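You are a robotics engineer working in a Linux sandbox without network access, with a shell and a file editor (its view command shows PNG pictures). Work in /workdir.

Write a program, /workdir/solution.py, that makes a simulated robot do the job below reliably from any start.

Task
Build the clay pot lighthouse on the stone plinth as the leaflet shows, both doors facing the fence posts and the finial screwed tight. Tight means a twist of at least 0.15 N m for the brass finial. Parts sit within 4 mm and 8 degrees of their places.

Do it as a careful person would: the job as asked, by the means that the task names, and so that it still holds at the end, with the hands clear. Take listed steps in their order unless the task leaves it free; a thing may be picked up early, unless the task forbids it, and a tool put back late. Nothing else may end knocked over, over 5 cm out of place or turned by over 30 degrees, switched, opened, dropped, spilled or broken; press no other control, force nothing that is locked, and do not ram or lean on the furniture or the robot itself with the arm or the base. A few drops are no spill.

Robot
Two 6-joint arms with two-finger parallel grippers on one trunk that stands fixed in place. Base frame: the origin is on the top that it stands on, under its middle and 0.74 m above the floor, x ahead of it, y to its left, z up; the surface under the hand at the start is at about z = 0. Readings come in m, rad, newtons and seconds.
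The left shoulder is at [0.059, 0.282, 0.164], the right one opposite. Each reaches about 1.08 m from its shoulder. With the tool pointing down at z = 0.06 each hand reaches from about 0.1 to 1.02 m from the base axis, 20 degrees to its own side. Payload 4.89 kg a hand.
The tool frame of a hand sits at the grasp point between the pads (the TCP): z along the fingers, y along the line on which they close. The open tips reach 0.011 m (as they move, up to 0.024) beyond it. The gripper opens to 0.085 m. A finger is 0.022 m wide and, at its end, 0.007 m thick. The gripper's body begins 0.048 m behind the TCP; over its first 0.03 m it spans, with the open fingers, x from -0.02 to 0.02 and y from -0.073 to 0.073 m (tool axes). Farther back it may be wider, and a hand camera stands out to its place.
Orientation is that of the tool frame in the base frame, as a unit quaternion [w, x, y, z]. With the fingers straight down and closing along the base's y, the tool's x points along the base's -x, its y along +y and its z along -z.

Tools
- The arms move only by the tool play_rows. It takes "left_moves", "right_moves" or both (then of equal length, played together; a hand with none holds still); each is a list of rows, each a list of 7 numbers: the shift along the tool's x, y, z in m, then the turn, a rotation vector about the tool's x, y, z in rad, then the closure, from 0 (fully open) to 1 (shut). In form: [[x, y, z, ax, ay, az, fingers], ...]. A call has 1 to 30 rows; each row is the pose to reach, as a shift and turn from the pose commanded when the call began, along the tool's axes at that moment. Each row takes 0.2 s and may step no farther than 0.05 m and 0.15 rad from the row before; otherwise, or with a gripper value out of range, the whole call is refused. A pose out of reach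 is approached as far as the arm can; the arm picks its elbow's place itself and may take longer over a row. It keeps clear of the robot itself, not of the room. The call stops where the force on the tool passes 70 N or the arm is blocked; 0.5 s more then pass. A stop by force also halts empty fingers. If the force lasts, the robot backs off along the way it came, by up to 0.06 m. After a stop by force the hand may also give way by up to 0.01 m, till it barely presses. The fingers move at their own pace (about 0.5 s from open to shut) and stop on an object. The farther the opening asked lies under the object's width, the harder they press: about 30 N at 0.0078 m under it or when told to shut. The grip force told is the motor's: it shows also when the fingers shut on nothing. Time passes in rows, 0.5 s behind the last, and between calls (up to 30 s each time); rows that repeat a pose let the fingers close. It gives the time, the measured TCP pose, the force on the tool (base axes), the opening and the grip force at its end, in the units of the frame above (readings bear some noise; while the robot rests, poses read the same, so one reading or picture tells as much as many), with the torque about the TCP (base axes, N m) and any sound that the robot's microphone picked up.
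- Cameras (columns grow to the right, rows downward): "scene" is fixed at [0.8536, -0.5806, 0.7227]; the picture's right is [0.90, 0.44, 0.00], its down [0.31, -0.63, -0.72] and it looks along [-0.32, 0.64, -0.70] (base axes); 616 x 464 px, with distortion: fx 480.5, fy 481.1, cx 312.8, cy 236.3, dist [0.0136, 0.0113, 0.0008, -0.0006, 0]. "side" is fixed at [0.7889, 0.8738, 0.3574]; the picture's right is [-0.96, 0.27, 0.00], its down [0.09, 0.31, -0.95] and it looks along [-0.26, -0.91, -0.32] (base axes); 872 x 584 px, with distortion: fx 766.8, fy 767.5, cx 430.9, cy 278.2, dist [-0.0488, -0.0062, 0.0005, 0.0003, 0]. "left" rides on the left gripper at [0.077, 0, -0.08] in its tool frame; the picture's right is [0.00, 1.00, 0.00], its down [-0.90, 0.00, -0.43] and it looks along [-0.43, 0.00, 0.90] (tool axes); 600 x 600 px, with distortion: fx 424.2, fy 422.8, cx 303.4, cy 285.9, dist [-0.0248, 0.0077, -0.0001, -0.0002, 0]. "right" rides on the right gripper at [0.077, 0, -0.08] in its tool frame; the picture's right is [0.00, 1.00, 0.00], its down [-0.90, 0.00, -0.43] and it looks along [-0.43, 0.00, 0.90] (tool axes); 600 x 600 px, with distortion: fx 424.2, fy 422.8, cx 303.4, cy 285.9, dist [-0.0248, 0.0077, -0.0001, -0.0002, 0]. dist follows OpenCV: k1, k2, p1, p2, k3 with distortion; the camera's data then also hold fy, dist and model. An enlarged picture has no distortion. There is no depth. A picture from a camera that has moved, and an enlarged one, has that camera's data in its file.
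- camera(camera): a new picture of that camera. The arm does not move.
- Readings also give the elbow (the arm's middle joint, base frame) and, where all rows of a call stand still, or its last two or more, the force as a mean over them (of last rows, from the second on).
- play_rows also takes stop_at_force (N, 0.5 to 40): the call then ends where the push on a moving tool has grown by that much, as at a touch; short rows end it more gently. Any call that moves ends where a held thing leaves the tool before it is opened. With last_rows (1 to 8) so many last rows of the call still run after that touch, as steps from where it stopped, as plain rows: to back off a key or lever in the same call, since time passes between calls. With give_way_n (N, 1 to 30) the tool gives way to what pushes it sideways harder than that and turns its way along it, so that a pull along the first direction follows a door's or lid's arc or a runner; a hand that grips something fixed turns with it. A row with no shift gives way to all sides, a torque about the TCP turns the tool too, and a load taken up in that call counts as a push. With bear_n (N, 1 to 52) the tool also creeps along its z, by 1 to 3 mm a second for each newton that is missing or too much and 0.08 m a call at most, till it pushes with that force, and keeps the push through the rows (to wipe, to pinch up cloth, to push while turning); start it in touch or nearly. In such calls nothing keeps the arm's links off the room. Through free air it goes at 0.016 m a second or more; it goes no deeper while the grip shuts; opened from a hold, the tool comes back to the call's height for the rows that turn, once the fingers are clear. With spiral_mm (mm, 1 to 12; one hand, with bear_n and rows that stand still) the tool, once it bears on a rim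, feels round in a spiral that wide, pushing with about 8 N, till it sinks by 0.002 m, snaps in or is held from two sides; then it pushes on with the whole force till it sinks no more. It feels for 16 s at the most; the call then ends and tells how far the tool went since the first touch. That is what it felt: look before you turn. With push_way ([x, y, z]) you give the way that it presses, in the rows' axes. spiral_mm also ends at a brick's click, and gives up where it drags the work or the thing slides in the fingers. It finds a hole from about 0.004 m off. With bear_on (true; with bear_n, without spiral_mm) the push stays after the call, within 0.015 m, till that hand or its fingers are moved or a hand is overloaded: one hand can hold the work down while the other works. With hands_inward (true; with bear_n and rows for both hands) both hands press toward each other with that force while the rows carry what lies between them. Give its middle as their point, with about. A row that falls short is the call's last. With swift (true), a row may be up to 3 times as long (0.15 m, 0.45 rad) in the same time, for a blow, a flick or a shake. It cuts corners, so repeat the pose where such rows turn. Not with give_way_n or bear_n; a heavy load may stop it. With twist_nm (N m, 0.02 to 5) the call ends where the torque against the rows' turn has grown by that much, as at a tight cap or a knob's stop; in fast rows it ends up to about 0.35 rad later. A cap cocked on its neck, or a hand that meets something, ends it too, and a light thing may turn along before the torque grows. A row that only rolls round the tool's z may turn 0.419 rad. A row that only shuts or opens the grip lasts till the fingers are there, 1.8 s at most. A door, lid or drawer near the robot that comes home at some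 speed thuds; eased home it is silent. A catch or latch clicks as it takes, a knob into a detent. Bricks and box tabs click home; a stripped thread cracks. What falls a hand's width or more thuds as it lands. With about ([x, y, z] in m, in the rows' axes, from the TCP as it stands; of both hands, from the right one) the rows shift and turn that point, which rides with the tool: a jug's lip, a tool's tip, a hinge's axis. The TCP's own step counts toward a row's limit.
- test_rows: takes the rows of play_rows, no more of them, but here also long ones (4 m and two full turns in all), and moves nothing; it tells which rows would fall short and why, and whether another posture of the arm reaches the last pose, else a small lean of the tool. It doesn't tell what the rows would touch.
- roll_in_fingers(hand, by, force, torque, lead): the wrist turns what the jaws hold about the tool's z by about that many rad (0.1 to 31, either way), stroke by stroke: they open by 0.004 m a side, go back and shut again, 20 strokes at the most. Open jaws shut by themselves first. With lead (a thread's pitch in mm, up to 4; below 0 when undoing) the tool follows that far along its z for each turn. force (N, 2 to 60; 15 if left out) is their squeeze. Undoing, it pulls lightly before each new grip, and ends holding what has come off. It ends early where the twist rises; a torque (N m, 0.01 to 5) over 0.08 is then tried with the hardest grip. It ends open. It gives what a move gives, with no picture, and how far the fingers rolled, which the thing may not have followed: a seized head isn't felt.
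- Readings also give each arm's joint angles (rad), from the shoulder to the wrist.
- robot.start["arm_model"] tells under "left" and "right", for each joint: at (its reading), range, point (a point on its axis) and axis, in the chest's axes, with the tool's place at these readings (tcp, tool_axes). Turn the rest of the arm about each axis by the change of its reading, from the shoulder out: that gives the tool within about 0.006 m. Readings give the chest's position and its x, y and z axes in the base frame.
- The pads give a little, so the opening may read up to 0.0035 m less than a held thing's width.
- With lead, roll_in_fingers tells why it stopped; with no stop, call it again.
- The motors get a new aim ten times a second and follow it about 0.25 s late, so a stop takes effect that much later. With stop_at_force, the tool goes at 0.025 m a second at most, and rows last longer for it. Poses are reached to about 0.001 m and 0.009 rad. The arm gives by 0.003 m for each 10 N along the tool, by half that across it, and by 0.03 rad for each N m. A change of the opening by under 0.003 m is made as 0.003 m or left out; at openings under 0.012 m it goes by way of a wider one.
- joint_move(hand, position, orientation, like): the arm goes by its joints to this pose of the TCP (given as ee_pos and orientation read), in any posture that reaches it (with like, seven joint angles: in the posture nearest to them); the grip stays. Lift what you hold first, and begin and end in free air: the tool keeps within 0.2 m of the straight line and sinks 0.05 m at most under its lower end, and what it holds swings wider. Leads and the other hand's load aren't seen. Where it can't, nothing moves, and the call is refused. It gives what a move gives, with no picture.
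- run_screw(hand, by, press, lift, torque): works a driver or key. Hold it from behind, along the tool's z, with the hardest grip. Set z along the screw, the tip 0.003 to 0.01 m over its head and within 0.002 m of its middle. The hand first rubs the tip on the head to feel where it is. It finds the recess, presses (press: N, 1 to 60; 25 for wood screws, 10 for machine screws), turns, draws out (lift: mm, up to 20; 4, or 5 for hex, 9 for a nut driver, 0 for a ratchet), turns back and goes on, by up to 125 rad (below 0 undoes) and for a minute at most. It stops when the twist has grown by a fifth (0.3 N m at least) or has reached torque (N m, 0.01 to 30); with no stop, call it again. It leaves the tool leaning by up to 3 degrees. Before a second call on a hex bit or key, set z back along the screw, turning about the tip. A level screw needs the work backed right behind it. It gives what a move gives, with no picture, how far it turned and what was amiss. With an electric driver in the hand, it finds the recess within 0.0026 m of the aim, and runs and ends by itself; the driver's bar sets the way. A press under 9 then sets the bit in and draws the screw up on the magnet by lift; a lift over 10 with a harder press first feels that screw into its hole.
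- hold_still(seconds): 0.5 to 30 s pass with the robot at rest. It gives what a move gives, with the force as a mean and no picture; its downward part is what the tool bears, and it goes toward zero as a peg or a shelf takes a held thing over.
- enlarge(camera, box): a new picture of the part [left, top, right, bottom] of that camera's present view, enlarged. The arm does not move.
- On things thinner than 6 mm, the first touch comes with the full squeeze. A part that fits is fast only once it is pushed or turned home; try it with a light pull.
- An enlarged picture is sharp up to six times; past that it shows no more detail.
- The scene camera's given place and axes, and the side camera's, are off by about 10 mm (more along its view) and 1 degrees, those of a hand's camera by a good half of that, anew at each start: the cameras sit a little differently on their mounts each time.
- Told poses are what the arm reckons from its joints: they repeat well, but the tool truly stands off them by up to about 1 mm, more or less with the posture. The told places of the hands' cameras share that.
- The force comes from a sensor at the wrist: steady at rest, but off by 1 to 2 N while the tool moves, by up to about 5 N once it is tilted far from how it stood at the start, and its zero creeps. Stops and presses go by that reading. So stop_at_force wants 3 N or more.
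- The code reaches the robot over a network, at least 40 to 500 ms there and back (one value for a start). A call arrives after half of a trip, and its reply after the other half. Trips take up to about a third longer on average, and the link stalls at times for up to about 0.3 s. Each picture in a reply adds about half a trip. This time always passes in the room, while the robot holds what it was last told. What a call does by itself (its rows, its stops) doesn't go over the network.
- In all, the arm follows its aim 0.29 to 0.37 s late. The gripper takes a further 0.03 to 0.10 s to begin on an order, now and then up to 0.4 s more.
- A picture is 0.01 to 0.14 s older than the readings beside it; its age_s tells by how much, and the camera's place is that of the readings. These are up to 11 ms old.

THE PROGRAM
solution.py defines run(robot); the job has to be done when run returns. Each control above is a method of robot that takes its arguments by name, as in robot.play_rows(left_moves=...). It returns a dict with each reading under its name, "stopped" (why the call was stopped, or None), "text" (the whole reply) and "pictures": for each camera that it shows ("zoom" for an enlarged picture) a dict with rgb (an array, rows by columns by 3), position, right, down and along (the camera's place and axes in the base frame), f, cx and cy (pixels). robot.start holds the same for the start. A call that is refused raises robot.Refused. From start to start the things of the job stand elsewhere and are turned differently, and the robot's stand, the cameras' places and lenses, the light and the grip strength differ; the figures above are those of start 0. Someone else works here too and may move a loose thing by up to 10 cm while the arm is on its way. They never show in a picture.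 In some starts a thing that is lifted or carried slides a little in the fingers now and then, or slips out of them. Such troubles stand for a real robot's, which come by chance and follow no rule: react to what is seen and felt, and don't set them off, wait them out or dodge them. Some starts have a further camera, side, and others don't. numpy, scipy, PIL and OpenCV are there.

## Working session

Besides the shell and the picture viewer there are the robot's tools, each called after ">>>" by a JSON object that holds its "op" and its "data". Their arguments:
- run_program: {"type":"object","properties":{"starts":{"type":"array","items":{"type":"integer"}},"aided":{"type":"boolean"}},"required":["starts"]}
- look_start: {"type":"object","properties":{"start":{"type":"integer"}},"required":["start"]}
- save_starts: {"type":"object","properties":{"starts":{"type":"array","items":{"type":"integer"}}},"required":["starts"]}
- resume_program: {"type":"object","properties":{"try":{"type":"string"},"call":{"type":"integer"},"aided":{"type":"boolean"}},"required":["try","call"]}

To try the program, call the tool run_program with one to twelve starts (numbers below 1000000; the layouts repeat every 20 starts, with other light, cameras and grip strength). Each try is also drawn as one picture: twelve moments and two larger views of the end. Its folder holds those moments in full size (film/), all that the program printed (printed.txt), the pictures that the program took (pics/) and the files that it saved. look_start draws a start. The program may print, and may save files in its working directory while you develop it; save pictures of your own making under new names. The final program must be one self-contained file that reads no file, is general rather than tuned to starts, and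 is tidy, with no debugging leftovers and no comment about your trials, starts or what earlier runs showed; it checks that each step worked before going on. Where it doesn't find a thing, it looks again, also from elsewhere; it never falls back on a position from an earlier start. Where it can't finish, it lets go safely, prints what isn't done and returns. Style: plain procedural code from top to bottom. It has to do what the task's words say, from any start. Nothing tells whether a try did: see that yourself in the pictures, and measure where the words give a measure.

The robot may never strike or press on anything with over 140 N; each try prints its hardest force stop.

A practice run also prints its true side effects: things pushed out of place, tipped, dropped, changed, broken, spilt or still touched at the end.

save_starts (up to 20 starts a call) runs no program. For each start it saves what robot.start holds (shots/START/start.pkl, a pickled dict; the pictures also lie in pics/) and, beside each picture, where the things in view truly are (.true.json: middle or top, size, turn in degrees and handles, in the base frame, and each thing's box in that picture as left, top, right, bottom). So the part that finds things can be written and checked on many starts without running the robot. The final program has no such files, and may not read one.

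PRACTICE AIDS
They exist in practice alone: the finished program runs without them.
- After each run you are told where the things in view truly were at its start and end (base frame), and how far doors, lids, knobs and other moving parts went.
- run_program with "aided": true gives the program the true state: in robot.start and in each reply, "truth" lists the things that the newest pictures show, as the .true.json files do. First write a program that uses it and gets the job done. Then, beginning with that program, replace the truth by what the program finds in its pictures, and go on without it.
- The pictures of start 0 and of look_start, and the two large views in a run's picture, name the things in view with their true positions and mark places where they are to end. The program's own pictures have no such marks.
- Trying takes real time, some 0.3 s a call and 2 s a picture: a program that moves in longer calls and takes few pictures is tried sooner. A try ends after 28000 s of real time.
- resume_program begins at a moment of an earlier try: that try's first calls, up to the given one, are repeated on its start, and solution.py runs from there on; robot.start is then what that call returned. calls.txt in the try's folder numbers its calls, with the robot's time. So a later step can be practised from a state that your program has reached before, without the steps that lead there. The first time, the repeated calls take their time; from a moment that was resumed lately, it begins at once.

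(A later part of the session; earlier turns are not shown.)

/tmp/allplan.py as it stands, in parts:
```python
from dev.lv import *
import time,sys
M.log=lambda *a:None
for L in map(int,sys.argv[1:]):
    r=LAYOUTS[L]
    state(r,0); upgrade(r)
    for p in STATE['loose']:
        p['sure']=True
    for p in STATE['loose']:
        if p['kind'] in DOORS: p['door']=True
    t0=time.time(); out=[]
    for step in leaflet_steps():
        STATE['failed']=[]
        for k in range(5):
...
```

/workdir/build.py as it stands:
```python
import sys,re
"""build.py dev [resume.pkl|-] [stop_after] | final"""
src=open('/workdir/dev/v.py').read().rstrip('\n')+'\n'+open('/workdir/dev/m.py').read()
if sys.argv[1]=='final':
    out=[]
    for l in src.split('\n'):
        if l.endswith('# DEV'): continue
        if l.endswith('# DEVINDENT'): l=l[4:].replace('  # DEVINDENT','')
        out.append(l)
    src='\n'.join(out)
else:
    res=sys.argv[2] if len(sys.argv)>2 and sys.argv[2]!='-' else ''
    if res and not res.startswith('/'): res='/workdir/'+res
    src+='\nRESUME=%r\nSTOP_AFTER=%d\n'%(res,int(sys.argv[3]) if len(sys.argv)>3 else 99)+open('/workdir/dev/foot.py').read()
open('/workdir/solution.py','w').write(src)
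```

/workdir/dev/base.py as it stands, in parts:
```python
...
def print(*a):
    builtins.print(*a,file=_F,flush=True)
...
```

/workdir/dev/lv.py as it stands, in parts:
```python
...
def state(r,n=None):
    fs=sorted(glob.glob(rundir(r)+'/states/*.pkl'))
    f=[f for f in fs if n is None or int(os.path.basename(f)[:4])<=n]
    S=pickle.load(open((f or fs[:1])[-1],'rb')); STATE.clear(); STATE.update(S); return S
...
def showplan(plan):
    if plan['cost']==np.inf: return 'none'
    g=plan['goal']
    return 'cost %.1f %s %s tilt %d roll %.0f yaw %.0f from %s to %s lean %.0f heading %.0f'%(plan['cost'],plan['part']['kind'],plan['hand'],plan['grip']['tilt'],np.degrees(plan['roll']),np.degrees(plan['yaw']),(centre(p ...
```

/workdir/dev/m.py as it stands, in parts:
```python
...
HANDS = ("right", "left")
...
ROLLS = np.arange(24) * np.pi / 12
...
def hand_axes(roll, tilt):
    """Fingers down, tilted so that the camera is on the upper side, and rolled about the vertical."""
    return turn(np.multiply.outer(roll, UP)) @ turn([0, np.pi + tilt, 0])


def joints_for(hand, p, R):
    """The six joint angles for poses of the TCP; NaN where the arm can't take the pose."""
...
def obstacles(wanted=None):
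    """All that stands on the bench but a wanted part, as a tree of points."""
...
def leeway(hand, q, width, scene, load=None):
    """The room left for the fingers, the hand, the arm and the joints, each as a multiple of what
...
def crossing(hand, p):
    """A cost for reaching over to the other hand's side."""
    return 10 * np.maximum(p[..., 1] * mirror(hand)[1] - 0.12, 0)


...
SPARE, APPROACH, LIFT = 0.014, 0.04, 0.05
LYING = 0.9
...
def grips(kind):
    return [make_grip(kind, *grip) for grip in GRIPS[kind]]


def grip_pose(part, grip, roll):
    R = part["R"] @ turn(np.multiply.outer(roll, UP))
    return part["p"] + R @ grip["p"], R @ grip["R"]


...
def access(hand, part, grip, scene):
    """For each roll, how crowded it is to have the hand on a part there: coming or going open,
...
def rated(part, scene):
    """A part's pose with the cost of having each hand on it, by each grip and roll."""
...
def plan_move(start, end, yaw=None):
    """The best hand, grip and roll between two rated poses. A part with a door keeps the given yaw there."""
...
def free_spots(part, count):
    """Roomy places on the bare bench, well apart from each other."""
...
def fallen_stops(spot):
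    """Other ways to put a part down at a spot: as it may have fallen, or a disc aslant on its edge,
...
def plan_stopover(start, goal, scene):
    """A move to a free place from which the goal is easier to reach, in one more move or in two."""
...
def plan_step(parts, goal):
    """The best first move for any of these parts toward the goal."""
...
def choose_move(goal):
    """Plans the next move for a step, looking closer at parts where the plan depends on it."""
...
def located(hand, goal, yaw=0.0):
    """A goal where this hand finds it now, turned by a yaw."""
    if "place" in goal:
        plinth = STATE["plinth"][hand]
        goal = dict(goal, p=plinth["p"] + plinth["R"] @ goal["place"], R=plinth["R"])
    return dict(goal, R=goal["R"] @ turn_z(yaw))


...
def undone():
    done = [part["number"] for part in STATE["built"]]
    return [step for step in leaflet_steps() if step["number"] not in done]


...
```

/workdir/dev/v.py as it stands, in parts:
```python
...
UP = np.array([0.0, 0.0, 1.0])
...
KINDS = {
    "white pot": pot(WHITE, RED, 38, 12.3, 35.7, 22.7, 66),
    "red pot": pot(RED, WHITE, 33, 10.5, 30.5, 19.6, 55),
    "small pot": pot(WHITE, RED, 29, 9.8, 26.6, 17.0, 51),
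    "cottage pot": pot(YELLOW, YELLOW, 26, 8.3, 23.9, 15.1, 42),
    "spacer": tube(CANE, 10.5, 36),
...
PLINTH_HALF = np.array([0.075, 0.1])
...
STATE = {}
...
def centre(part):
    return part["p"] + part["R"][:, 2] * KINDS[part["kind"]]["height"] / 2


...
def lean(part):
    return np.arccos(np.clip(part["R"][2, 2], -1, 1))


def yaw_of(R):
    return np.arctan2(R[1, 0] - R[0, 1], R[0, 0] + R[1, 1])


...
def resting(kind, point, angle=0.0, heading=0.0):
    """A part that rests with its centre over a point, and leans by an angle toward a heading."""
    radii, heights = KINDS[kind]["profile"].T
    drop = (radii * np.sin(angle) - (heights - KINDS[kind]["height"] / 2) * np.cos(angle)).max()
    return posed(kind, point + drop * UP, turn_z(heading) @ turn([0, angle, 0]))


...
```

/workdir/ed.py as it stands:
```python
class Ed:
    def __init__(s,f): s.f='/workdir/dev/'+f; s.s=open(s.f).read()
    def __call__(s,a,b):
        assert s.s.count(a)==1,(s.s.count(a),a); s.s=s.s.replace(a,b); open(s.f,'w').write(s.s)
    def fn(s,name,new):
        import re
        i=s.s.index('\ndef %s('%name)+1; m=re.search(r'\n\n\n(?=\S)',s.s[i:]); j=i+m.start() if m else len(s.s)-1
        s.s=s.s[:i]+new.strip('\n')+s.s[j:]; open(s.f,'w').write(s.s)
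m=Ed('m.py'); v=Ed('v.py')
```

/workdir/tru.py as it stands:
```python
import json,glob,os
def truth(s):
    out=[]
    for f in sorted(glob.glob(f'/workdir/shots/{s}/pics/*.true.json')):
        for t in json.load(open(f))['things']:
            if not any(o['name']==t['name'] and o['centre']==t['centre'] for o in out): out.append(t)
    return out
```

```bash
cd /workdir && cat > /tmp/t.py <<'EOF'
from dev.lv import *
import time
from tru import truth
print([t for t in truth(7) if 'post' in t['name']])
state('025_start67',503); STATE['failed']=[]
p=STATE['loose'][0]; a=p['R'][:,2]
q_=resting('post',centre(p)*[1,1,0],np.pi/2,np.arctan2(a[1],a[0])); p.update(q_)
print(p['kind'],(centre(p)*1000).round(),np.degrees(lean(p)),p['R'][:,2].round(2),p['sure'], (STATE['leaflet']['p']*1000), np.degrees(yaw_of(STATE['leaflet']['R'])))
sc=obstacles(p); r=rated(p,sc)
for h in range(2):
    for g,grip in enumerate(grips('post')):
        if r['costs'][h,g].min()<np.inf: print(HANDS[h],grip['tilt'],'%.1f'%r['costs'][h,g].min(),r['costs'][h,g].argmin()*15)
for g in grips('post'):
    if abs(g['tilt'])>45:
        ps,Rs=grip_pose(p,g,ROLLS)
        for k in np.where((abs(Rs[:,2,1])<0.1)&(Rs[:,2,2]<-0.25))[0]:
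            q=joints_for('left',ps[k],Rs[k])
            print(g['tilt'],k*15,q.round(2),leeway('left',q[None],g['width']+SPARE,sc)[0].round(1),STATE['leaflet gaps']['left'](np.nan_to_num(q[None,:2]))[0]*1000)
t=time.time(); plan=M.choose_move(located('right',undone()[0])); print(showplan(plan),time.time()-t)
p_,R=grip_pose(plan['part'],plan['grip'],plan['roll']); q=joints_for(plan['hand'],p_,R); print(q.round(2),STATE['leaflet gaps'][plan['hand']](q[None,:2])[0]*1000)
EOF
python3 /tmp/t.py; grep -A3 -B3 "examine post" runs/025_start67/trace.txt | cut -c1-200
```

```text
[{'name': 'fence post', 'centre': [0.349, 0.358, 0.022], 'size': [0.014, 0.014, 0.044], 'yaw': -124.0, 'tilt': 0, 'foot_top_z': [0.0, 0.044], 'box': [316, -25, 336, 7]}, {'name': 'fence post', 'centre': [0.566, 0.499, 0.022], 'size': [0.014, 0.014, 0.044], 'yaw': -6.0, 'tilt': 0, 'foot_top_z': [0.0, 0.044], 'box': [452, 238, 479, 265]}, {'name': 'fence post', 'centre': [0.589, 0.472, 0.007], 'size': [0.014, 0.014, 0.044], 'yaw': 178.0, 'tilt': 90, 'foot_top_z': [-0.001, 0.015], 'box': [409, 259, 453, 274]}, {'name': 'fence post', 'centre': [0.549, 0.574, 0.022], 'size': [0.014, 0.014, 0.044], 'yaw': -31.0, 'tilt': 0, 'foot_top_z': [0.0, 0.044], 'box': [528, 221, 562, 248]}]
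post [589. 472.   7.] 89.99999999999999 [0. 1. 0.] True [334.5  87.9   0. ] 3.305547032484763
left 90 36.3 180
left -90 36.3 0
60 180 [-0.6  0.4  1.9  2.   1.1 -2.3] [ 9.5  5.4  3.6  2.7 -1. ] -36.057415968846485
70 180 [-0.5  0.4  2.   2.2  1.3 -2.1] [ 8.2  5.4  3.6  3.6 -1. ] -32.93925638249511
50 180 [-0.6  0.5  1.9  1.9  1.  -2.4] [ 7.3  5.1  3.6  2.1 -1. ] -36.81391576598514
-50 0 [-0.6  0.5  1.9  1.9  1.   0.8] [ 7.3  5.4  3.6  2.1 -1. ] -36.81391576598515
90 180 [-0.3  0.4  2.   2.4  1.6 -1.9] [6.7 5.4 3.3 5.7 0. ] -18.69711277612118
-90 0 [-0.3  0.4  2.   2.4  1.6  1.2] [6.7 5.4 3.3 5.7 0. ] -18.697112776121163
130 180 [-0.   0.5  2.   2.6  2.3 -1.6] [-5.1  5.4  1.1  7.3  0.1] -4.775824965555707
-130 0 [-0.   0.5  2.   2.6  2.3  1.5] [-5.1  2.1  1.7  7.3  0.1] -4.77582496555569
 447  800.6 track [ 0.2 -0.1  0. ] -0.04 0.90
 447  800.6 placed post [0.2 0.  0.1] lean 0.1 score 0.81
 448  800.6 watch [ 0.1 -0.8  0. ] -0.05 0.96
 452  815.0 examine post [589.2 472.4   7.9] lean 106 score 0.99; [589.1 472.    6.4] lean 90 score 0.99;
 452  815.0 confirm post [-0.  -0.1 -0.8] lean 103.8 score 0.98
 452  815.0 ends 0.15
 452  815.0 plan post cost 10.4 left tilt 40 roll 270 yaw -240 [566.9 499.4   0. ] [519.1  70.7  10. ]Traceback (most recent call last):
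  File "/tmp/t.py", line 19, in <module>
    t=time.time(); plan=M.choose_move(located('right',undone()[0])); print(showplan(plan),time.time()-t)
                        ~~~~~~~~~~~~~^^^^^^^^^^^^^^^^^^^^^^^^^^^^^^
  File "/workdir/solution.py", line 1500, in choose_move
    raise Trouble(f"there is no room to take the {goal['kind']}")
solution.Trouble: there is no room to take the post
```

```bash
cd /workdir && cat > /tmp/t.py <<'EOF'
from dev.lv import *
import time
state('025_start67',503); STATE['failed']=[]
p=STATE['loose'][0]; a=p['R'][:,2]
q_=resting('post',centre(p)*[1,1,0],np.pi/2,np.arctan2(a[1],a[0])); p.update(q_)
sc=obstacles(p); start=rated(p,sc); goal=rated(located('right',undone()[0]),sc)
print('goal',goal['costs'].min(2).round(1))
spots=[rated(s,sc) for s in free_spots(p,6)]
for s in spots:
    print((s['p']*1000).round(),s['costs'].min(2).round(1)[1], plan_move(s,goal)['cost'])
for s in spots[:3]:
    for f in fallen_stops(s):
        f=rated(f,sc); print(f['R'][:,2].round(1),f['costs'].min(2).round(1)[1],plan_move(start,f)['cost'], [round(plan_move(f,x)['cost']) for x in spots if plan_move(f,x)['cost']<np.inf],plan_move(f,goal)['cost'])
EOF
python3 /tmp/t.py
```

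```text
goal [[ 3.6  2.   1.8  2.1  3.6  inf  3.8  3.8  inf  inf  inf  inf]
 [ 1.8  1.5  1.2  1.5 29.3 44.4 14.2 14.2  inf  inf  inf  inf]]
[640. 504.   0.] [40.8 35.6 35.7 45.8  inf  inf  inf  inf  inf  inf  inf  inf] 37.09361659739711
[532. 504.   0.] [45.2 17.7 17.8  4.   inf  inf 15.   6.8  inf  inf  inf  inf] 5.794926645833193
[592. 564.   0.] [ inf 37.1 37.2 39.7  inf  inf  inf  inf  inf  inf  inf  inf] 38.664825357520975
[508. 576.   0.] [ inf 43.5 43.6 29.8  inf  inf 36.7 33.4  inf  inf  inf  inf] 31.554921911256063
[592. 636.   0.] [ inf  inf  inf 45.4  inf  inf  inf  inf  inf  inf  inf  inf] 47.2539744634083
[520. 648.   0.] [ inf  inf  inf 45.2  inf  inf  inf  inf  inf  inf  inf  inf] 47.01185661782824
[1. 0. 0.] [ inf  inf  inf  inf  inf  inf  inf  inf 42.9 42.7  inf  inf] 79.15081110359861 [] inf
[0.9 0.5 0. ] [ inf  inf  inf  inf  inf  inf  inf  inf  inf 42.7  inf  inf] 79.09845122603879 [] inf
[0.5 0.9 0. ] [ inf  inf  inf  inf  inf  inf  inf  inf 42.7 42.7  inf  inf] 79.04609134847891 [] inf
[0. 1. 0.] [ inf  inf  inf  inf  inf  inf  inf  inf 42.7 42.7  inf  inf] 78.99895131508512 [] inf
[-0.5  0.9  0. ] [ inf  inf  inf  inf  inf  inf  inf  inf 42.7 42.7  inf  inf] 79.05131119264496 [] inf
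[-0.9  0.5  0. ] [ inf  inf  inf  inf  inf  inf  inf  inf 42.7 42.7  inf  inf] 79.1036710702048 [] inf
[-1.  0.  0.] [ inf  inf  inf  inf  inf  inf  inf  inf 42.7 42.9  inf  inf] 79.15603094776466 [] inf
[-0.9 -0.5  0. ] [ inf  inf  inf  inf 43.8 40.5  inf  inf 42.7  inf  inf  inf] 79.20839082532451 [] 73.2170404759703
[-0.5 -0.9  0. ] [ inf  inf  inf  inf 37.3 39.5  inf  inf 42.7 42.7  inf  inf] 79.26075070288432 [] 66.6863993125335
[-0. -1.  0.] [ inf  inf  inf  inf  inf 41.3  inf  inf 42.7 42.7  inf  inf] 79.30789073627813 [] 85.6697725333925
[ 0.5 -0.9  0. ] [ inf  inf  inf  inf  inf  inf  inf  inf 42.7 42.7  inf  inf] 79.25553085871829 [] inf
[ 0.9 -0.5  0. ] [ inf  inf  inf  inf  inf  inf  inf  inf 42.7 42.7  inf  inf] 79.20317098115845 [] inf
[1. 0. 0.] [ inf  inf  inf  inf  inf 42.6  inf  inf 45.7 45.6  inf  inf] 82.07757114670453 [] 87.11597187308921
[0.9 0.5 0. ] [ inf  inf  inf  inf  inf  inf  inf  inf  inf 45.6  inf  inf] 82.0252112691447 [] inf
[0.5 0.9 0. ] [ inf  inf  inf  inf  inf  inf  inf  inf 45.6 45.6 30.  30.3] 81.97285139158483 [] inf
[0. 1. 0.] [ inf  inf  inf  inf  inf  inf  inf  inf 45.6 45.6  9.2  9.1] 81.92571135819104 [] inf
[-0.5  0.9  0. ] [ inf  inf  inf  inf  inf  inf  inf  inf 45.6 45.6 32.7 25.2] 81.97807123575087 [] inf
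[-0.9  0.5  0. ] [ inf  inf  inf  inf  inf  inf  inf  inf 45.6 45.6  inf  inf] 82.0304311133107 [] inf
[-1.  0.  0.] [ inf  inf  inf  inf  inf  inf  inf  inf 45.6 45.7  inf  inf] 82.08279099087059 [] inf
[-0.9 -0.5  0. ] [ inf  inf  inf  inf 46.5 44.5  inf  inf 45.6  inf  inf  inf] 82.13515086843042 [] 75.92561913189985
[-0.5 -0.9  0. ] [ inf  inf  inf  inf 20.  25.5 30.3 30.  45.6 45.6  inf  inf] 82.18751074599025 [37, 64] 44.25696379599164
[-0. -1.  0.] [ inf  inf  inf  inf  9.8 17.2  9.1  9.2 45.6 45.6  inf  inf] 82.23465077938405 [16, 43] 23.254208447330743
[ 0.5 -0.9  0. ] [ inf  inf  inf  inf 23.2 25.7 25.2 32.7 45.6 45.6  inf  inf] 82.18229090182422 [40, 62] 39.48285052634508
[ 0.9 -0.5  0. ] [ inf  inf  inf  inf 45.2 38.4  inf  inf 45.6 45.6  inf  inf] 82.12993102426437 [] 74.62825810928098
[1. 0. 0.] [inf inf inf inf inf inf inf inf inf inf inf inf] inf [] inf
[0.9 0.5 0. ] [inf inf inf inf inf inf inf inf inf inf inf inf] inf [] inf
[0.5 0.9 0. ] [inf inf inf inf inf inf inf inf inf inf inf inf] inf [] inf
[0. 1. 0.] [inf inf inf inf inf inf inf inf inf inf inf inf] inf [] inf
[-0.5  0.9  0. ] [inf inf inf inf inf inf inf inf inf inf inf inf] inf [] inf
[-0.9  0.5  0. ] [inf inf inf inf inf inf inf inf inf inf inf inf] inf [] inf
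[-1.  0.  0.] [inf inf inf inf inf inf inf inf inf inf inf inf] inf [] inf
[-0.9 -0.5  0. ] [inf inf inf inf inf inf inf inf inf inf inf inf] inf [] inf
[-0.5 -0.9  0. ] [ inf  inf  inf  inf 41.9 43.2  inf  inf  inf  inf  inf  inf] inf [] 71.2085988720581
[-0. -1.  0.] [ inf  inf  inf  inf 42.7 41.3  inf  inf  inf  inf  inf  inf] inf [] 72.00438899908026
[ 0.5 -0.9  0. ] [ inf  inf  inf  inf  inf 45.1  inf  inf  inf  inf  inf  inf] inf [] 89.51505798848656
[ 0.9 -0.5  0. ] [inf inf inf inf inf inf inf inf inf inf inf inf] inf [] inf
```

```bash
cd /workdir && cat > /tmp/t.py <<'EOF'
from dev.lv import *
import time
state('025_start67',503); STATE['failed']=[]
p=STATE['loose'][0]; a=p['R'][:,2]
q_=resting('post',centre(p)*[1,1,0],np.pi/2,np.arctan2(a[1],a[0])); p.update(q_)
print(len(STATE['loose']),p.keys())
g=located('right',undone()[0])
sc=obstacles(p); start=rated(p,sc); goal=rated(g,sc)
print(plan_stopover(start,goal,sc)['cost'])
print(plan_step([p],g)['cost'])
print(showplan(choose_move(g)))
EOF
python3 /tmp/t.py
```

```text
1 dict_keys(['kind', 'R', 'p', 'score', 'views', 'flat', 'door', 'sure'])
inf
infTraceback (most recent call last):
  File "/tmp/t.py", line 11, in <module>
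    print(showplan(choose_move(g)))
                   ~~~~~~~~~~~^^^
  File "/workdir/solution.py", line 1500, in choose_move
    raise Trouble(f"there is no room to take the {goal['kind']}")
solution.Trouble: there is no room to take the post
```

```bash
cd /workdir && python3 - <<'EOF'
from ed import *
m.fn('free_spots','''
def free_spots(part, count):
    """Roomy places on the bare bench and the boards, easy to reach and well apart from each other."""
    radius = max(KINDS[part["kind"]]["radius"], KINDS[part["kind"]]["height"] * 0.6 * (lean(part) > LYING))
    bare = cv2.morphologyEx(STATE["bare"].astype(np.uint8), cv2.MORPH_CLOSE, np.ones((3, 3)))
    fine = cv2.distanceTransform(bare, cv2.DIST_L2, 3) * 0.003 > radius + 0.012
    points = STATE["bench"][::4, ::4][fine[::4, ::4]] * [1, 1, 0]
    for slab in STATE["boards"] + [dict(STATE["plinth"]["right"], half=PLINTH_HALF, top=np.nan)]:
        outside = (abs((points - slab["p"]) @ slab["R"])[:, :2] - slab["half"]).max(1)
        points[outside < 0, 2] = slab["top"]
        points = points[(abs(outside) > radius + 0.015) & ~np.isnan(points[:, 2])]
    points = points[(points[:, 0] > 0.28) & (points[:, 0] < 0.65)]
    room = obstacles(part).query(points + 0.02 * UP)[0]
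    ease = np.max([np.minimum(STATE["leaflet gaps"][hand](joints_for(hand, points + 0.05 * UP, hand_axes(0.0, 0))[:, :2]), 0.02)
                   - crossing(hand, points) / 20 for hand in HANDS], 0)
    merit = np.minimum(room, 0.12) + 2 * ease - 0.08 * np.linalg.norm(points - part["p"], axis=1)
    chosen = []
    for k in np.argsort(-merit):
        if len(chosen) < count and room[k] > radius + 0.02 and all(
                np.linalg.norm(points[k] - other) > 0.07 for other in chosen):
            chosen.append(points[k])
    return [dict(resting(part["kind"], point), flat=True) for point in chosen]
''')
EOF
python3 build.py dev; cat >> /tmp/t.py <<'EOF'
print([(s['p']*1000).round() for s in free_spots(start,6)])
EOF
python3 /tmp/t.py
```

```text
1 dict_keys(['kind', 'R', 'p', 'score', 'views', 'flat', 'door', 'sure'])Traceback (most recent call last):
  File "/tmp/t.py", line 9, in <module>
    print(plan_stopover(start,goal,sc)['cost'])
          ~~~~~~~~~~~~~^^^^^^^^^^^^^^^
  File "/workdir/solution.py", line 1430, in plan_stopover
    spots = [rated(spot, scene) for spot in free_spots(start, 6)]
                                            ~~~~~~~~~~^^^^^^^^^^
  File "/workdir/solution.py", line 1395, in free_spots
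    ease = np.max([np.minimum(STATE["leaflet gaps"][hand](joints_for(hand, points + 0.05 * UP, hand_axes(0.0, 0))[:, :2]), 0.02)
                              ~~~~~~~~~~~~~~~~~~~~~~~~~~~^^^^^^^^^^^^^^^^^^^^^^^^^^^^^^^^^^^^^^^^^^^^^^^^^^^^^^^^^^^^^^^^
    xi, xi_shape, ndim, nans, out_of_bounds = self._prepare_xi(xi)
                                              ~~~~~~~~~~~~~~~~^^^^
    raise ValueError(
        f"One of the requested xi is out of bounds in dimension {i}"
    )
ValueError: One of the requested xi is out of bounds in dimension 1
```

```bash
cd /workdir && python3 - <<'EOF'
from ed import *
m('''    ease = np.max([np.minimum(STATE["leaflet gaps"][hand](joints_for(hand, points + 0.05 * UP, hand_axes(0.0, 0))[:, :2]), 0.02)
                   - crossing(hand, points) / 20 for hand in HANDS], 0)
''','''    ease = np.max([reach_ease(hand, points) for hand in HANDS], 0)
''')
m('''def free_spots(part, count):''','''def reach_ease(hand, points):
    """How freely a hand gets past the leaflet to these points; below 0 where it is awkward."""
    q = np.nan_to_num(joints_for(hand, points + 0.05 * UP, hand_axes(0.0, 0)), nan=-9)
    return np.minimum(STATE["leaflet gaps"][hand](q[:, :2]), 0.02) - crossing(hand, points) / 20


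def free_spots(part, count):''')
m('''np.minimum.accumulate(gaps, axis=1))''','''np.minimum.accumulate(gaps, axis=1), bounds_error=False,
                                   fill_value=-1)''')
EOF
python3 build.py dev; sed -i "s/^state('025_start67',503)/state('025_start67',503); upgrade('025_start67')/" /tmp/t.py; python3 /tmp/t.py
```

```text
1 dict_keys(['kind', 'R', 'p', 'score', 'views', 'flat', 'door', 'sure'])
50.6708808927682
50.6708808927682
cost 50.7 post left tilt -90 roll 0 yaw 0 from [589. 472.   7.] to [616. 226.   7.] lean 90 heading -90
[array([532., 312.,   9.]), array([448., 312.,   9.]), array([616., 204.,   0.]), array([640., 132.,   0.]), array([580., -96.,   9.]), array([ 508., -108.,    9.])]
```

```bash
cd /workdir && python3 - <<'EOF'
from ed import *
m('''(130, 16, -1, 3), (-130, 16, -1, 3)],''','''(130, 24, -1, 3), (-130, 24, -1, 3)],''')
EOF
python3 build.py dev; cat >> /tmp/t.py <<'EOF'
for g in grips('post'):
    if abs(g['tilt'])>95:
        ps,Rs=grip_pose(p,g,ROLLS)
        for k in np.where((abs(Rs[:,2,1])<0.1)&(Rs[:,2,2]<-0.25))[0]:
            q=joints_for('left',ps[k],Rs[k])
            print(g['tilt'],k*15,q.round(2),leeway('left',q[None],g['width']+SPARE,sc)[0].round(1),STATE['leaflet gaps']['left'](np.nan_to_num(q[None,:2]))[0]*1000, access('left',p,g,sc)[k])
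EOF
python3 /tmp/t.py
```

```text
1 dict_keys(['kind', 'R', 'p', 'score', 'views', 'flat', 'door', 'sure'])
36.18656917669131
36.18656917669131
cost 36.2 post left tilt 130 roll 180 yaw 0 from [589. 472.   7.] to [467. 301.  16.] lean 90 heading 150
[array([532., 312.,   9.]), array([448., 312.,   9.]), array([616., 204.,   0.]), array([640., 132.,   0.]), array([580., -96.,   9.]), array([ 508., -108.,    9.])]
130 180 [-0.   0.5  2.1  2.6  2.3 -1.6] [7.3 5.4 1.2 7.3 0.1] -7.2889355664305295 19.769986268836266
-130 0 [-0.   0.5  2.1  2.6  2.3  1.5] [7.3 2.1 1.7 7.3 0.1] -7.288935566430623 19.526067644437045
```

```bash
cd /workdir && python3 - <<'EOF'
s=open('/tmp/allplan.py').read()
s=s.replace("    for p in STATE['loose']:\n        p['sure']=True\n","""    for p in STATE['loose']:
        p['sure']=True
        if p['kind']=='post' and lean(p)>1:
            t=[t for t in truth(L) if t['name']=='fence post' and t['tilt']>45][0]
            a=p['R'][:,2]; p.update(resting('post',np.r_[centre(p)[:2],t['centre'][2]-0.007],np.pi/2,np.arctan2(a[1],a[0])))
            print('lying post',(centre(p)*1000).round(),a.round(2),t['yaw'])
""").replace("import time,sys","import time,sys\nfrom tru import truth").replace("r=LAYOUTS[L]","r=LAYOUTS[L]; r=([x[5:] for x in glob.glob('runs/025_*') if int(x.split('start')[1])%20==L]+[r])[0]")
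open('/tmp/allplan.py','w').write(s)
EOF
(timeout 560 python3 /tmp/allplan.py 7 4 6 8 19 0 1 2 3 5 > /tmp/fp1.txt 2>&1 & timeout 560 python3 /tmp/allplan.py 9 10 11 12 13 14 15 16 17 18 > /tmp/fp2.txt 2>&1; wait); cat /tmp/fp1.txt /tmp/fp2.txt
```

```text
lying post [589. 474.   7.] [ 0.1  0.9 -0.3] 178.0
layout 7 025_start67 38s
  0 cost 6.7 white pot right tilt 0 roll 60 yaw 0 from [ 381. -208.   42.] to [ 580. -420.    0.] lean 0 heading 0 gap 147
  8 cost 7.7 finial left tilt -25 roll 120 yaw 0 from [480. 415.  21.] to [520. 288.   9.] lean 0 heading 0 gap 16
  10 cost 7.4 cottage roof left tilt -35 roll 60 yaw 15 from [698. 294.  12.] to GOAL lean 0 heading 0 gap 3
  12 cost 10.5 post left tilt 40 roll 270 yaw -240 from [567. 499.  22.] to GOAL lean 0 heading 0 gap -1
  13 cost 33.6 post left tilt 130 roll 180 yaw 0 from [589. 474.   7.] to [467. 301.  16.] lean 90 heading 150 gap -6
  13 cost 6.6 post right tilt 60 roll 180 yaw 150 from [448. 312.  16.] to GOAL lean 0 heading 0 gap 91
  14 cost 37.4 post left tilt 40 roll 270 yaw -210 from [549. 574.  22.] to GOAL lean 0 heading 0 gap -18
lying post [661. 150.   7.] [ 1.   0.  -0.1] 90.0
layout 4 025_start64 17s

lying post [570. 373.   7.] [ 0.1  1.  -0.1] 178.0
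layout 6 025_start66 17s

lying post [389. 424.   7.] [-0.1 -1.   0.2] 174.0
layout 8 025_start68 22s
  14 cost 14.3 post left tilt 90 roll 180 yaw 0 from [389. 424.   7.] to [592. 370.  16.] lean 90 heading -90 gap 6
lying post [676. 237.   7.] [-1.   0.   0.3] -90.0
layout 19 025_start79 23s
  0 cost 6.6 white pot right tilt 0 roll 15 yaw 330 from [ 444. -121.   42.] to [ 640. -396.    0.] lean 0 heading 0 gap 128
  !!no spacer was found
  14 cost 14.1 post left tilt 90 roll 180 yaw 0 from [676. 237.   7.] to [651. 127.   7.] lean 90 heading -120 gap 11
layout 0 025_start60 20s
  0 cost 7.1 white pot right tilt 0 roll 315 yaw 0 from [ 292. -250.   33.] to [ 484. -456.    0.] lean 0 heading 0 gap 128
layout 1 019_start21 18s

layout 2 018_start22 18s

layout 3 025_start63 18s

layout 5 018_start25 19s
  0 cost 6.8 white pot right tilt 0 roll 0 yaw 0 from [ 441. -436.   33.] to [ 580. -516.    0.] lean 0 heading 0 gap 34
layout 9 018_start29 17s

layout 10 025_start70 23s
  8 cost 8.3 finial left tilt -25 roll 90 yaw 0 from [447. 399.  21.] to [592.  24.   0.] lean 0 heading 0 gap 11
  13 cost 14.9 post left tilt 40 roll 270 yaw 75 from [481. 493.  22.] to GOAL lean 0 heading 0 gap -4
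  14 cost 20.3 post right tilt 60 roll 285 yaw 45 from [565. 472.  22.] to GOAL lean 0 heading 0 gap -5
layout 11 025_start71 19s
  0 cost 5.8 white pot left tilt 0 roll 285 yaw 30 from [ 611. -159.   42.] to [640.  72.   0.] lean 0 heading 0 gap 18
layout 12 018_start32 17s

layout 13 019_start33 17s

layout 14 025_start74 20s
  9 cost 7.6 cottage pot right tilt -20 roll 330 yaw -15 from [ 253. -270.   21.] to [ 508. -276.    9.] lean 0 heading 0 gap 54
layout 15 025_start75 20s
  5 cost 3.5 saucer left tilt 0 roll 105 yaw 0 from [699. 204.   7.] to GOAL lean 0 heading 0 gap 5
  7 cost 12.5 lantern roof left tilt -35 roll 90 yaw 0 from [559. 524.   8.] to GOAL lean 0 heading 0 gap -2
  8 cost 3.1 finial left tilt 0 roll 0 yaw 0 from [477. 419.  21.] to GOAL lean 0 heading 0 gap 4
  10 cost 14.4 cottage roof left tilt -35 roll 105 yaw -15 from [476. 559.  12.] to GOAL lean 0 heading 0 gap -3
layout 16 019_start36 18s

layout 17 019_start37 18s
  10 cost 3.3 cottage roof left tilt 0 roll 30 yaw 0 from [700. 217.  12.] to GOAL lean 0 heading 0 gap 4
layout 18 025_start78 19s
  7 cost 6.3 lantern roof left tilt 35 roll 15 yaw 0 from [235. 381.   8.] to GOAL lean 0 heading 0 gap 12
  10 cost 6.6 cottage roof left tilt -35 roll 105 yaw -15 from [533. 565.  12.] to GOAL lean 0 heading 0 gap 3
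```

```bash
cd /workdir && (timeout 550 python3 /tmp/fall.py 11 2 "[(1,90),(6,90),(8,90),(11,90),(4,105.5),(9,105.5)]" > /tmp/fp1.txt 2>&1 & timeout 550 python3 /tmp/fall.py 12 2 "[(5,180),(7,180),(10,146),(5,90),(0,105.5),(2,180)]" > /tmp/fp2.txt 2>&1; wait); cat /tmp/fp1.txt /tmp/fp2.txt
```

```text
spacer 90 layout 2 [490. 131.   0.]
     cost 228.5 bead left tilt 0 roll 90 yaw 0 from [480. 255.  22.] to [568. 288.   9.] lean 0 heading 0 20s
     cost 246.9 cottage roof right tilt 0 roll 15 yaw 0 from [609.  81.  12.] to [ 508. -456.    0.] lean 0 heading 0 15s
   !! there is no room to take the spacer
bead 90 layout 2 [ 405. -240.    9.]
     cost 10.3 bead right tilt 60 roll 180 yaw 150 from [ 405. -240.   23.] to [ 580. -228.    9.] lean 0 heading 0 5s
     cost 2.9 bead right tilt 0 roll 150 yaw 150 from [ 580. -228.   22.] to GOAL lean 0 heading 0 0s
finial 90 layout 4 [495. 303.   9.]
     cost 10.1 finial left tilt 60 roll 180 yaw -120 from [495. 303.  21.] to [520. 180.   9.] lean 0 heading 0 3s
     cost 2.0 finial left tilt 0 roll 120 yaw -120 from [520. 180.  21.] to GOAL lean 0 heading 0 0s
post 90 layout 13 [ 673. -186.    0.]
     cost 3.9 post right tilt 70 roll 180 yaw 150 from [ 673. -186.    7.] to GOAL lean 0 heading 0 1s
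small pot 105.5 layout 16 [605. 344.   9.]
     cost 2.7 small pot left tilt 68 roll 180 yaw -150 from [605. 344.  32.] to GOAL lean 0 heading 0 0s
cottage pot 105.5 layout 9 [640.  -6.   0.]
     cost 6.2 cottage pot left tilt 68 roll 180 yaw -165 from [640.  -6.  21.] to [568. 204.   9.] lean 0 heading 0 5s
     cost 2.3 cottage pot left tilt 0 roll 45 yaw 0 from [568. 204.  30.] to GOAL lean 0 heading 0 1s
spacer 90 layout 17 [377. 371.   9.]
     cost 5.5 spacer left tilt 70 roll 180 yaw -120 from [377. 371.  20.] to GOAL lean 0 heading 0 6s
bead 90 layout 13 [ 313. -189.    0.]
     cost 10.6 bead right tilt 60 roll 180 yaw -180 from [ 313. -189.   14.] to [ 484. -324.    0.] lean 0 heading 0 5s
     cost 3.0 bead right tilt 0 roll 240 yaw -180 from [ 484. -324.   13.] to GOAL lean 0 heading 0 0s
finial 90 layout 14 [644. 208.   0.]
     cost 128.4 post left tilt 0 roll 315 yaw 0 from [672. 182.  22.] to [604.  84.   0.] lean 0 heading 0 7s
     cost 224.4 post left tilt 0 roll 285 yaw 0 from [604.  84.  22.] to [604.  84.   0.] lean 0 heading 0 7s
     cost 224.4 post left tilt 0 roll 285 yaw 0 from [604.  84.  22.] to [604.  84.   0.] lean 0 heading 0 7s
     cost 224.4 post left tilt 0 roll 285 yaw 0 from [604.  84.  22.] to [604.  84.   0.] lean 0 heading 0 7s
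     cost 224.4 post left tilt 0 roll 285 yaw 0 from [604.  84.  22.] to [604.  84.   0.] lean 0 heading 0 7s
post 90 layout 9 [475. 203.   9.]
     cost 4.1 post left tilt 60 roll 180 yaw -135 from [475. 203.  16.] to GOAL lean 0 heading 0 1s
small pot 105.5 layout 9 [ 421. -279.    9.]
     cost 2.7 small pot right tilt 68 roll 180 yaw 165 from [ 421. -279.   32.] to GOAL lean 0 heading 0 0s
cottage pot 105.5 layout 0 [309. 321.   0.]
     cost 19.2 cottage pot left tilt 140 roll 180 yaw -15 from [309. 321.  21.] to [592.  44.  27.] lean 106 heading -90 5s
     cost 6.5 cottage pot right tilt 68 roll 195 yaw 135 from [592.  24.  21.] to [ 592. -144.    9.] lean 0 heading 0 5s
     cost 2.1 cottage pot right tilt 0 roll 135 yaw 0 from [ 592. -144.   30.] to GOAL lean 0 heading 0 1s
saucer 180 layout 12 [ 660. -199.    0.]
     cost 11.8 saucer right tilt 138 roll 300 yaw -120 from [ 660. -199.    7.] to [ 433. -192.   48.] lean 64 heading 180 8s
     cost 2.3 saucer right tilt 0 roll 15 yaw -15 from [ 448. -192.   16.] to GOAL lean 0 heading 0 1s
lantern roof 180 layout 5 [ 433. -166.    9.]
     cost 10.9 lantern roof right tilt 138 roll 120 yaw 60 from [ 433. -166.   17.] to [ 478. -290.   43.] lean 64 heading 120 10s
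     cost 2.0 lantern roof right tilt 0 roll 0 yaw 0 from [ 484. -300.   17.] to GOAL lean 0 heading 0 0s
cottage roof 146 layout 13 [641. 337.   9.]
     cost 14.9 cottage roof left tilt -120 roll 30 yaw -30 from [641. 337.  19.] to [549. 240.  45.] lean 64 heading 120 14s
     cost 2.2 cottage roof left tilt 0 roll 30 yaw 0 from [556. 228.  21.] to GOAL lean 0 heading 0 1s
saucer 90 layout 2 [ 506. -265.    9.]
     cost 11.0 saucer right tilt 90 roll 195 yaw 0 from [ 506. -265.   36.] to [ 575. -400.   21.] lean 50 heading 120 7s
     cost 2.3 saucer right tilt 0 roll 0 yaw 0 from [ 580. -408.    7.] to GOAL lean 0 heading 0 0s
white pot 105.5 layout 7 [ 398. -200.    9.]
     cost 7.6 white pot right tilt 68 roll 165 yaw 180 from [ 398. -200.   40.] to [ 532. -408.    0.] lean 0 heading 0 3s
     cost 3.8 white pot right tilt 60 roll 315 yaw 0 from [ 532. -408.   33.] to GOAL lean 0 heading 0 1s
red pot 180 layout 8 [660. 388.   0.]
     cost 15.6 red pot left tilt 140 roll 300 yaw -135 from [660. 388.  28.] to [ 447. -215.   43.] lean 106 heading -150 4s
     cost 3.5 red pot left tilt 68 roll 300 yaw -240 from [ 424. -228.   36.] to GOAL lean 0 heading 0 0s
saucer 180 layout 6 [ 455. -174.    9.]
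     cost 12.0 saucer right tilt 138 roll 165 yaw 15 from [ 455. -174.   16.] to [ 524. -287.   48.] lean 64 heading 120 9s
     cost 2.3 saucer right tilt 0 roll 0 yaw 0 from [ 532. -300.   16.] to GOAL lean 0 heading 0 0s
lantern roof 180 layout 1 [459. -91.  22.]
     cost 11.6 lantern roof right tilt 138 roll 330 yaw -150 from [459. -91.  30.] to [ 448. -396.   34.] lean 64 heading 180 9s
     cost 2.1 lantern roof right tilt 0 roll 345 yaw -345 from [ 460. -396.    8.] to GOAL lean 0 heading 0 0s
cottage roof 146 layout 18 [570.  79.   0.]
     cost 10.5 cottage roof right tilt 138 roll 150 yaw 30 from [570.  79.  10.] to [ 580. -125.   45.] lean 64 heading 150 13s
     cost 2.1 cottage roof right tilt 0 roll 30 yaw 0 from [ 592. -132.   21.] to GOAL lean 0 heading 0 1s
saucer 90 layout 15 [660. 404.   0.]
     cost 14.6 saucer left tilt 90 roll 165 yaw 30 from [660. 404.  27.] to [ 572. -101.   30.] lean 50 heading -150 10s
     cost 2.3 saucer left tilt 0 roll 0 yaw 0 from [580. -96.  16.] to GOAL lean 0 heading 0 1s
white pot 105.5 layout 2 [411. 385.   0.]
     cost 18.6 white pot left tilt 105 roll 180 yaw -15 from [411. 385.  31.] to [552. 316.  49.] lean 106 heading -60 4s
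     cost 8.5 white pot right tilt 68 roll 210 yaw 135 from [568. 288.  40.] to [ 400. -420.    0.] lean 0 heading 0 3s
     cost 6.2 white pot right tilt 0 roll 45 yaw 0 from [ 400. -420.   33.] to [ 544. -492.    0.] lean 0 heading 0 1s
     cost 2.3 white pot right tilt 68 roll 345 yaw 0 from [ 544. -492.   33.] to GOAL lean 0 heading 0 1s
red pot 180 layout 16 [634. 420.   0.]
     cost 13.6 red pot left tilt -140 roll 90 yaw 255 from [634. 420.  28.] to [641. 575.  34.] lean 106 heading -120 3s
     cost 2.3 red pot left tilt 68 roll 285 yaw -255 from [628. 552.  27.] to GOAL lean 0 heading 0 1s
```

```bash
cd /workdir && for f in runs/01[789]_*/trace.txt runs/025_*/trace.txt; do awk -v f=${f:5:11} '/TROUBLE/ && !/no room to take/ {print f, substr($0,1,100); t=1} t && / found /{print "      ", substr($0,1,100)}' $f | uniq | head -12; done | cut -c1-130 | head -150
```

```text
018_start26  289  553.9 TROUBLE the finial isn't where it was
        302  582.1 found finial [491.4 258.2  21. ] lean 0.0 score 0.94 True False
018_start28  377  832.8 TROUBLE the post isn't where it was
        409  892.0 found post [389.8 436.4  22. ] lean 0.0 score 0.47 True False
018_start28  438  963.2 TROUBLE the post isn't where it was
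        447  984.3 found post [391.3 439.6  22. ] lean 0.0 score 0.51 True False
018_start28  450  996.8 TROUBLE the post isn't where it was
        458 1013.2 found post [388.2 412.5  13.7] lean 4.0 score 0.53 False False
018_start28  490 1077.5 TROUBLE the post isn't where it was
        497 1091.9 found post [389.8 425.    8.1] lean 93.8 score 0.85 False False
018_start39  306  665.1 TROUBLE the cottage pot isn't where it was
        317  687.2 found cottage pot [ 484.6 -231.3   30.2] lean 0.0 score 0.93 True True
019_start20  131  257.1 TROUBLE the red pot isn't where it was
        143  280.4 found red pot [ 455.2 -166.8   36.8] lean 0.0 score 0.73 True False
019_start21  322  704.3 TROUBLE the cottage pot slipped out of the fingers
        333  724.4 found cottage pot [ 566.1 -211.7   30.2] lean 0.0 score 0.93 True True
019_start38  339  648.2 TROUBLE the cottage roof slipped out of the fingers
019_start38  400  726.9 TROUBLE no cottage roof was found
019_start38  458  804.8 TROUBLE no cottage roof was found
019_start38  517  882.2 TROUBLE no cottage roof was found
019_start38  575  957.6 TROUBLE no cottage roof was found
019_start38  634 1034.4 TROUBLE no cottage roof was found
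019_start38  692 1111.3 TROUBLE no cottage roof was found
019_start38  750 1187.8 TROUBLE no cottage roof was found
019_start44  206  426.9 TROUBLE the small pot slipped out of the fingers
        217  448.0 found small pot [ 646.9 -133.2   31.9] lean 9.5 score 0.99 False False
019_start44  227  472.1 TROUBLE the small pot isn't where it was
        235  488.9 found small pot [611.7 -60.1  25.8] lean 0.0 score 0.95 True False
019_start44  332  644.0 TROUBLE the lantern roof slipped out of the fingers
        345  668.8 found lantern roof [416.1 276.1  17.2] lean 0.0 score 0.96 True False
019_start44  359  692.9 TROUBLE the lantern roof slipped out of the fingers
        376  727.7 found lantern roof [414.9 207.4  29.8] lean 0.0 score 0.45 True False
019_start44  388  747.5 TROUBLE the lantern roof slipped out of the fingers
        401  772.3 found lantern roof [413.1 202.7  29.9] lean 0.0 score 0.45 True False
019_start44  408  789.1 TROUBLE the lantern roof isn't where it was
        420  811.0 found lantern roof [413.3 203.   29.9] lean 0.0 score 0.46 True False
019_start47  278  557.4 TROUBLE the lantern roof isn't where it was
        289  578.0 found lantern roof [522.5 341.9  17.1] lean 0.0 score 0.95 True False
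019_start48   49  125.7 TROUBLE the white pot isn't where it was
         58  143.0 found white pot [ 300.5 -345.    33.3] lean 0.0 score 0.82 True True
019_start59  452 1041.3 TROUBLE the arm was stopped on its way
019_start59  455 1050.9 TROUBLE the arm was stopped on its way
019_start59  458 1060.6 TROUBLE the arm was stopped on its way
019_start59  461 1070.2 TROUBLE the arm was stopped on its way
019_start59  464 1079.7 TROUBLE the arm was stopped on its way
019_start59  467 1089.6 TROUBLE the arm was stopped on its way
019_start59  470 1099.5 TROUBLE the arm was stopped on its way
019_start59  473 1109.7 TROUBLE the arm was stopped on its way
025_start60  249  466.4 TROUBLE the bead slipped out of the fingers
        261  487.2 found bead [471.7 301.9  22. ] lean 0.0 score 0.81 True False
025_start60  380  799.3 TROUBLE the cottage roof isn't where it was
        388  820.5 found cottage roof [551.  476.6  12.3] lean 0.0 score 0.99 True False
025_start67  257  427.0 TROUBLE the bead slipped out of the fingers
        269  446.0 found bead [480.9 297.6  22. ] lean 0.0 score 0.83 True False
025_start68   49  125.4 TROUBLE the white pot isn't where it was
         58  144.6 found white pot [ 285.  -285.    33.2] lean 0.0 score 0.86 True False
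025_start68   80  192.9 TROUBLE the white pot slipped out of the fingers
         92  216.0 found white pot [ 263.  -302.9   33.2] lean 0.0 score 0.83 True False
025_start70  310  536.5 TROUBLE the finial isn't where it was
        321  555.4 found finial [591.3 165.9  12. ] lean 0.0 score 0.97 True False
025_start70  396  820.1 TROUBLE the cottage roof slipped out of the fingers
        409  845.7 found cottage roof [572.8 236.3  21.3] lean 0.0 score 0.97 True False
025_start71  205  428.1 TROUBLE the arm fell short
025_start71  206  433.1 TROUBLE the arm fell short
025_start71  423  935.2 TROUBLE the post slipped out of the fingers
        436  962.9 found post [559.5 248.2  31. ] lean 0.0 score 0.89 True False
025_start74  247  513.0 TROUBLE the lantern roof isn't where it was
        259  539.2 found lantern roof [534.3 266.8  16.8] lean 0.0 score 0.97 True False
025_start74  325  751.3 TROUBLE the finial doesn't get tight
025_start79  203  387.8 TROUBLE no spacer was found
025_start79  267  497.4 TROUBLE no spacer was found
025_start79  331  612.5 TROUBLE no spacer was found
        394  725.7 found spacer [ 669.7 -259.9   18. ] lean 0.0 score 0.93 True False
025_start79  672 1292.5 TROUBLE the post slipped out of the fingers
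        685 1319.4 found post [574.6 200.4  30.9] lean 0.0 score 0.87 True False
025_start79  751 1441.6 TROUBLE the post isn't on its seat
        789 1507.1 found post [513.4 -27.4  23.2] lean 90.9 score 0.54 False False
025_start79  795 1544.2 TROUBLE the post isn't where it was
        827 1597.0 found post [513.5 -27.6  23.2] lean 91.1 score 0.53 False False
025_start79  833 1632.6 TROUBLE the post isn't where it was
        868 1693.0 found post [398.3 126.2  44. ] lean 0.0 score 0.40 True False
```

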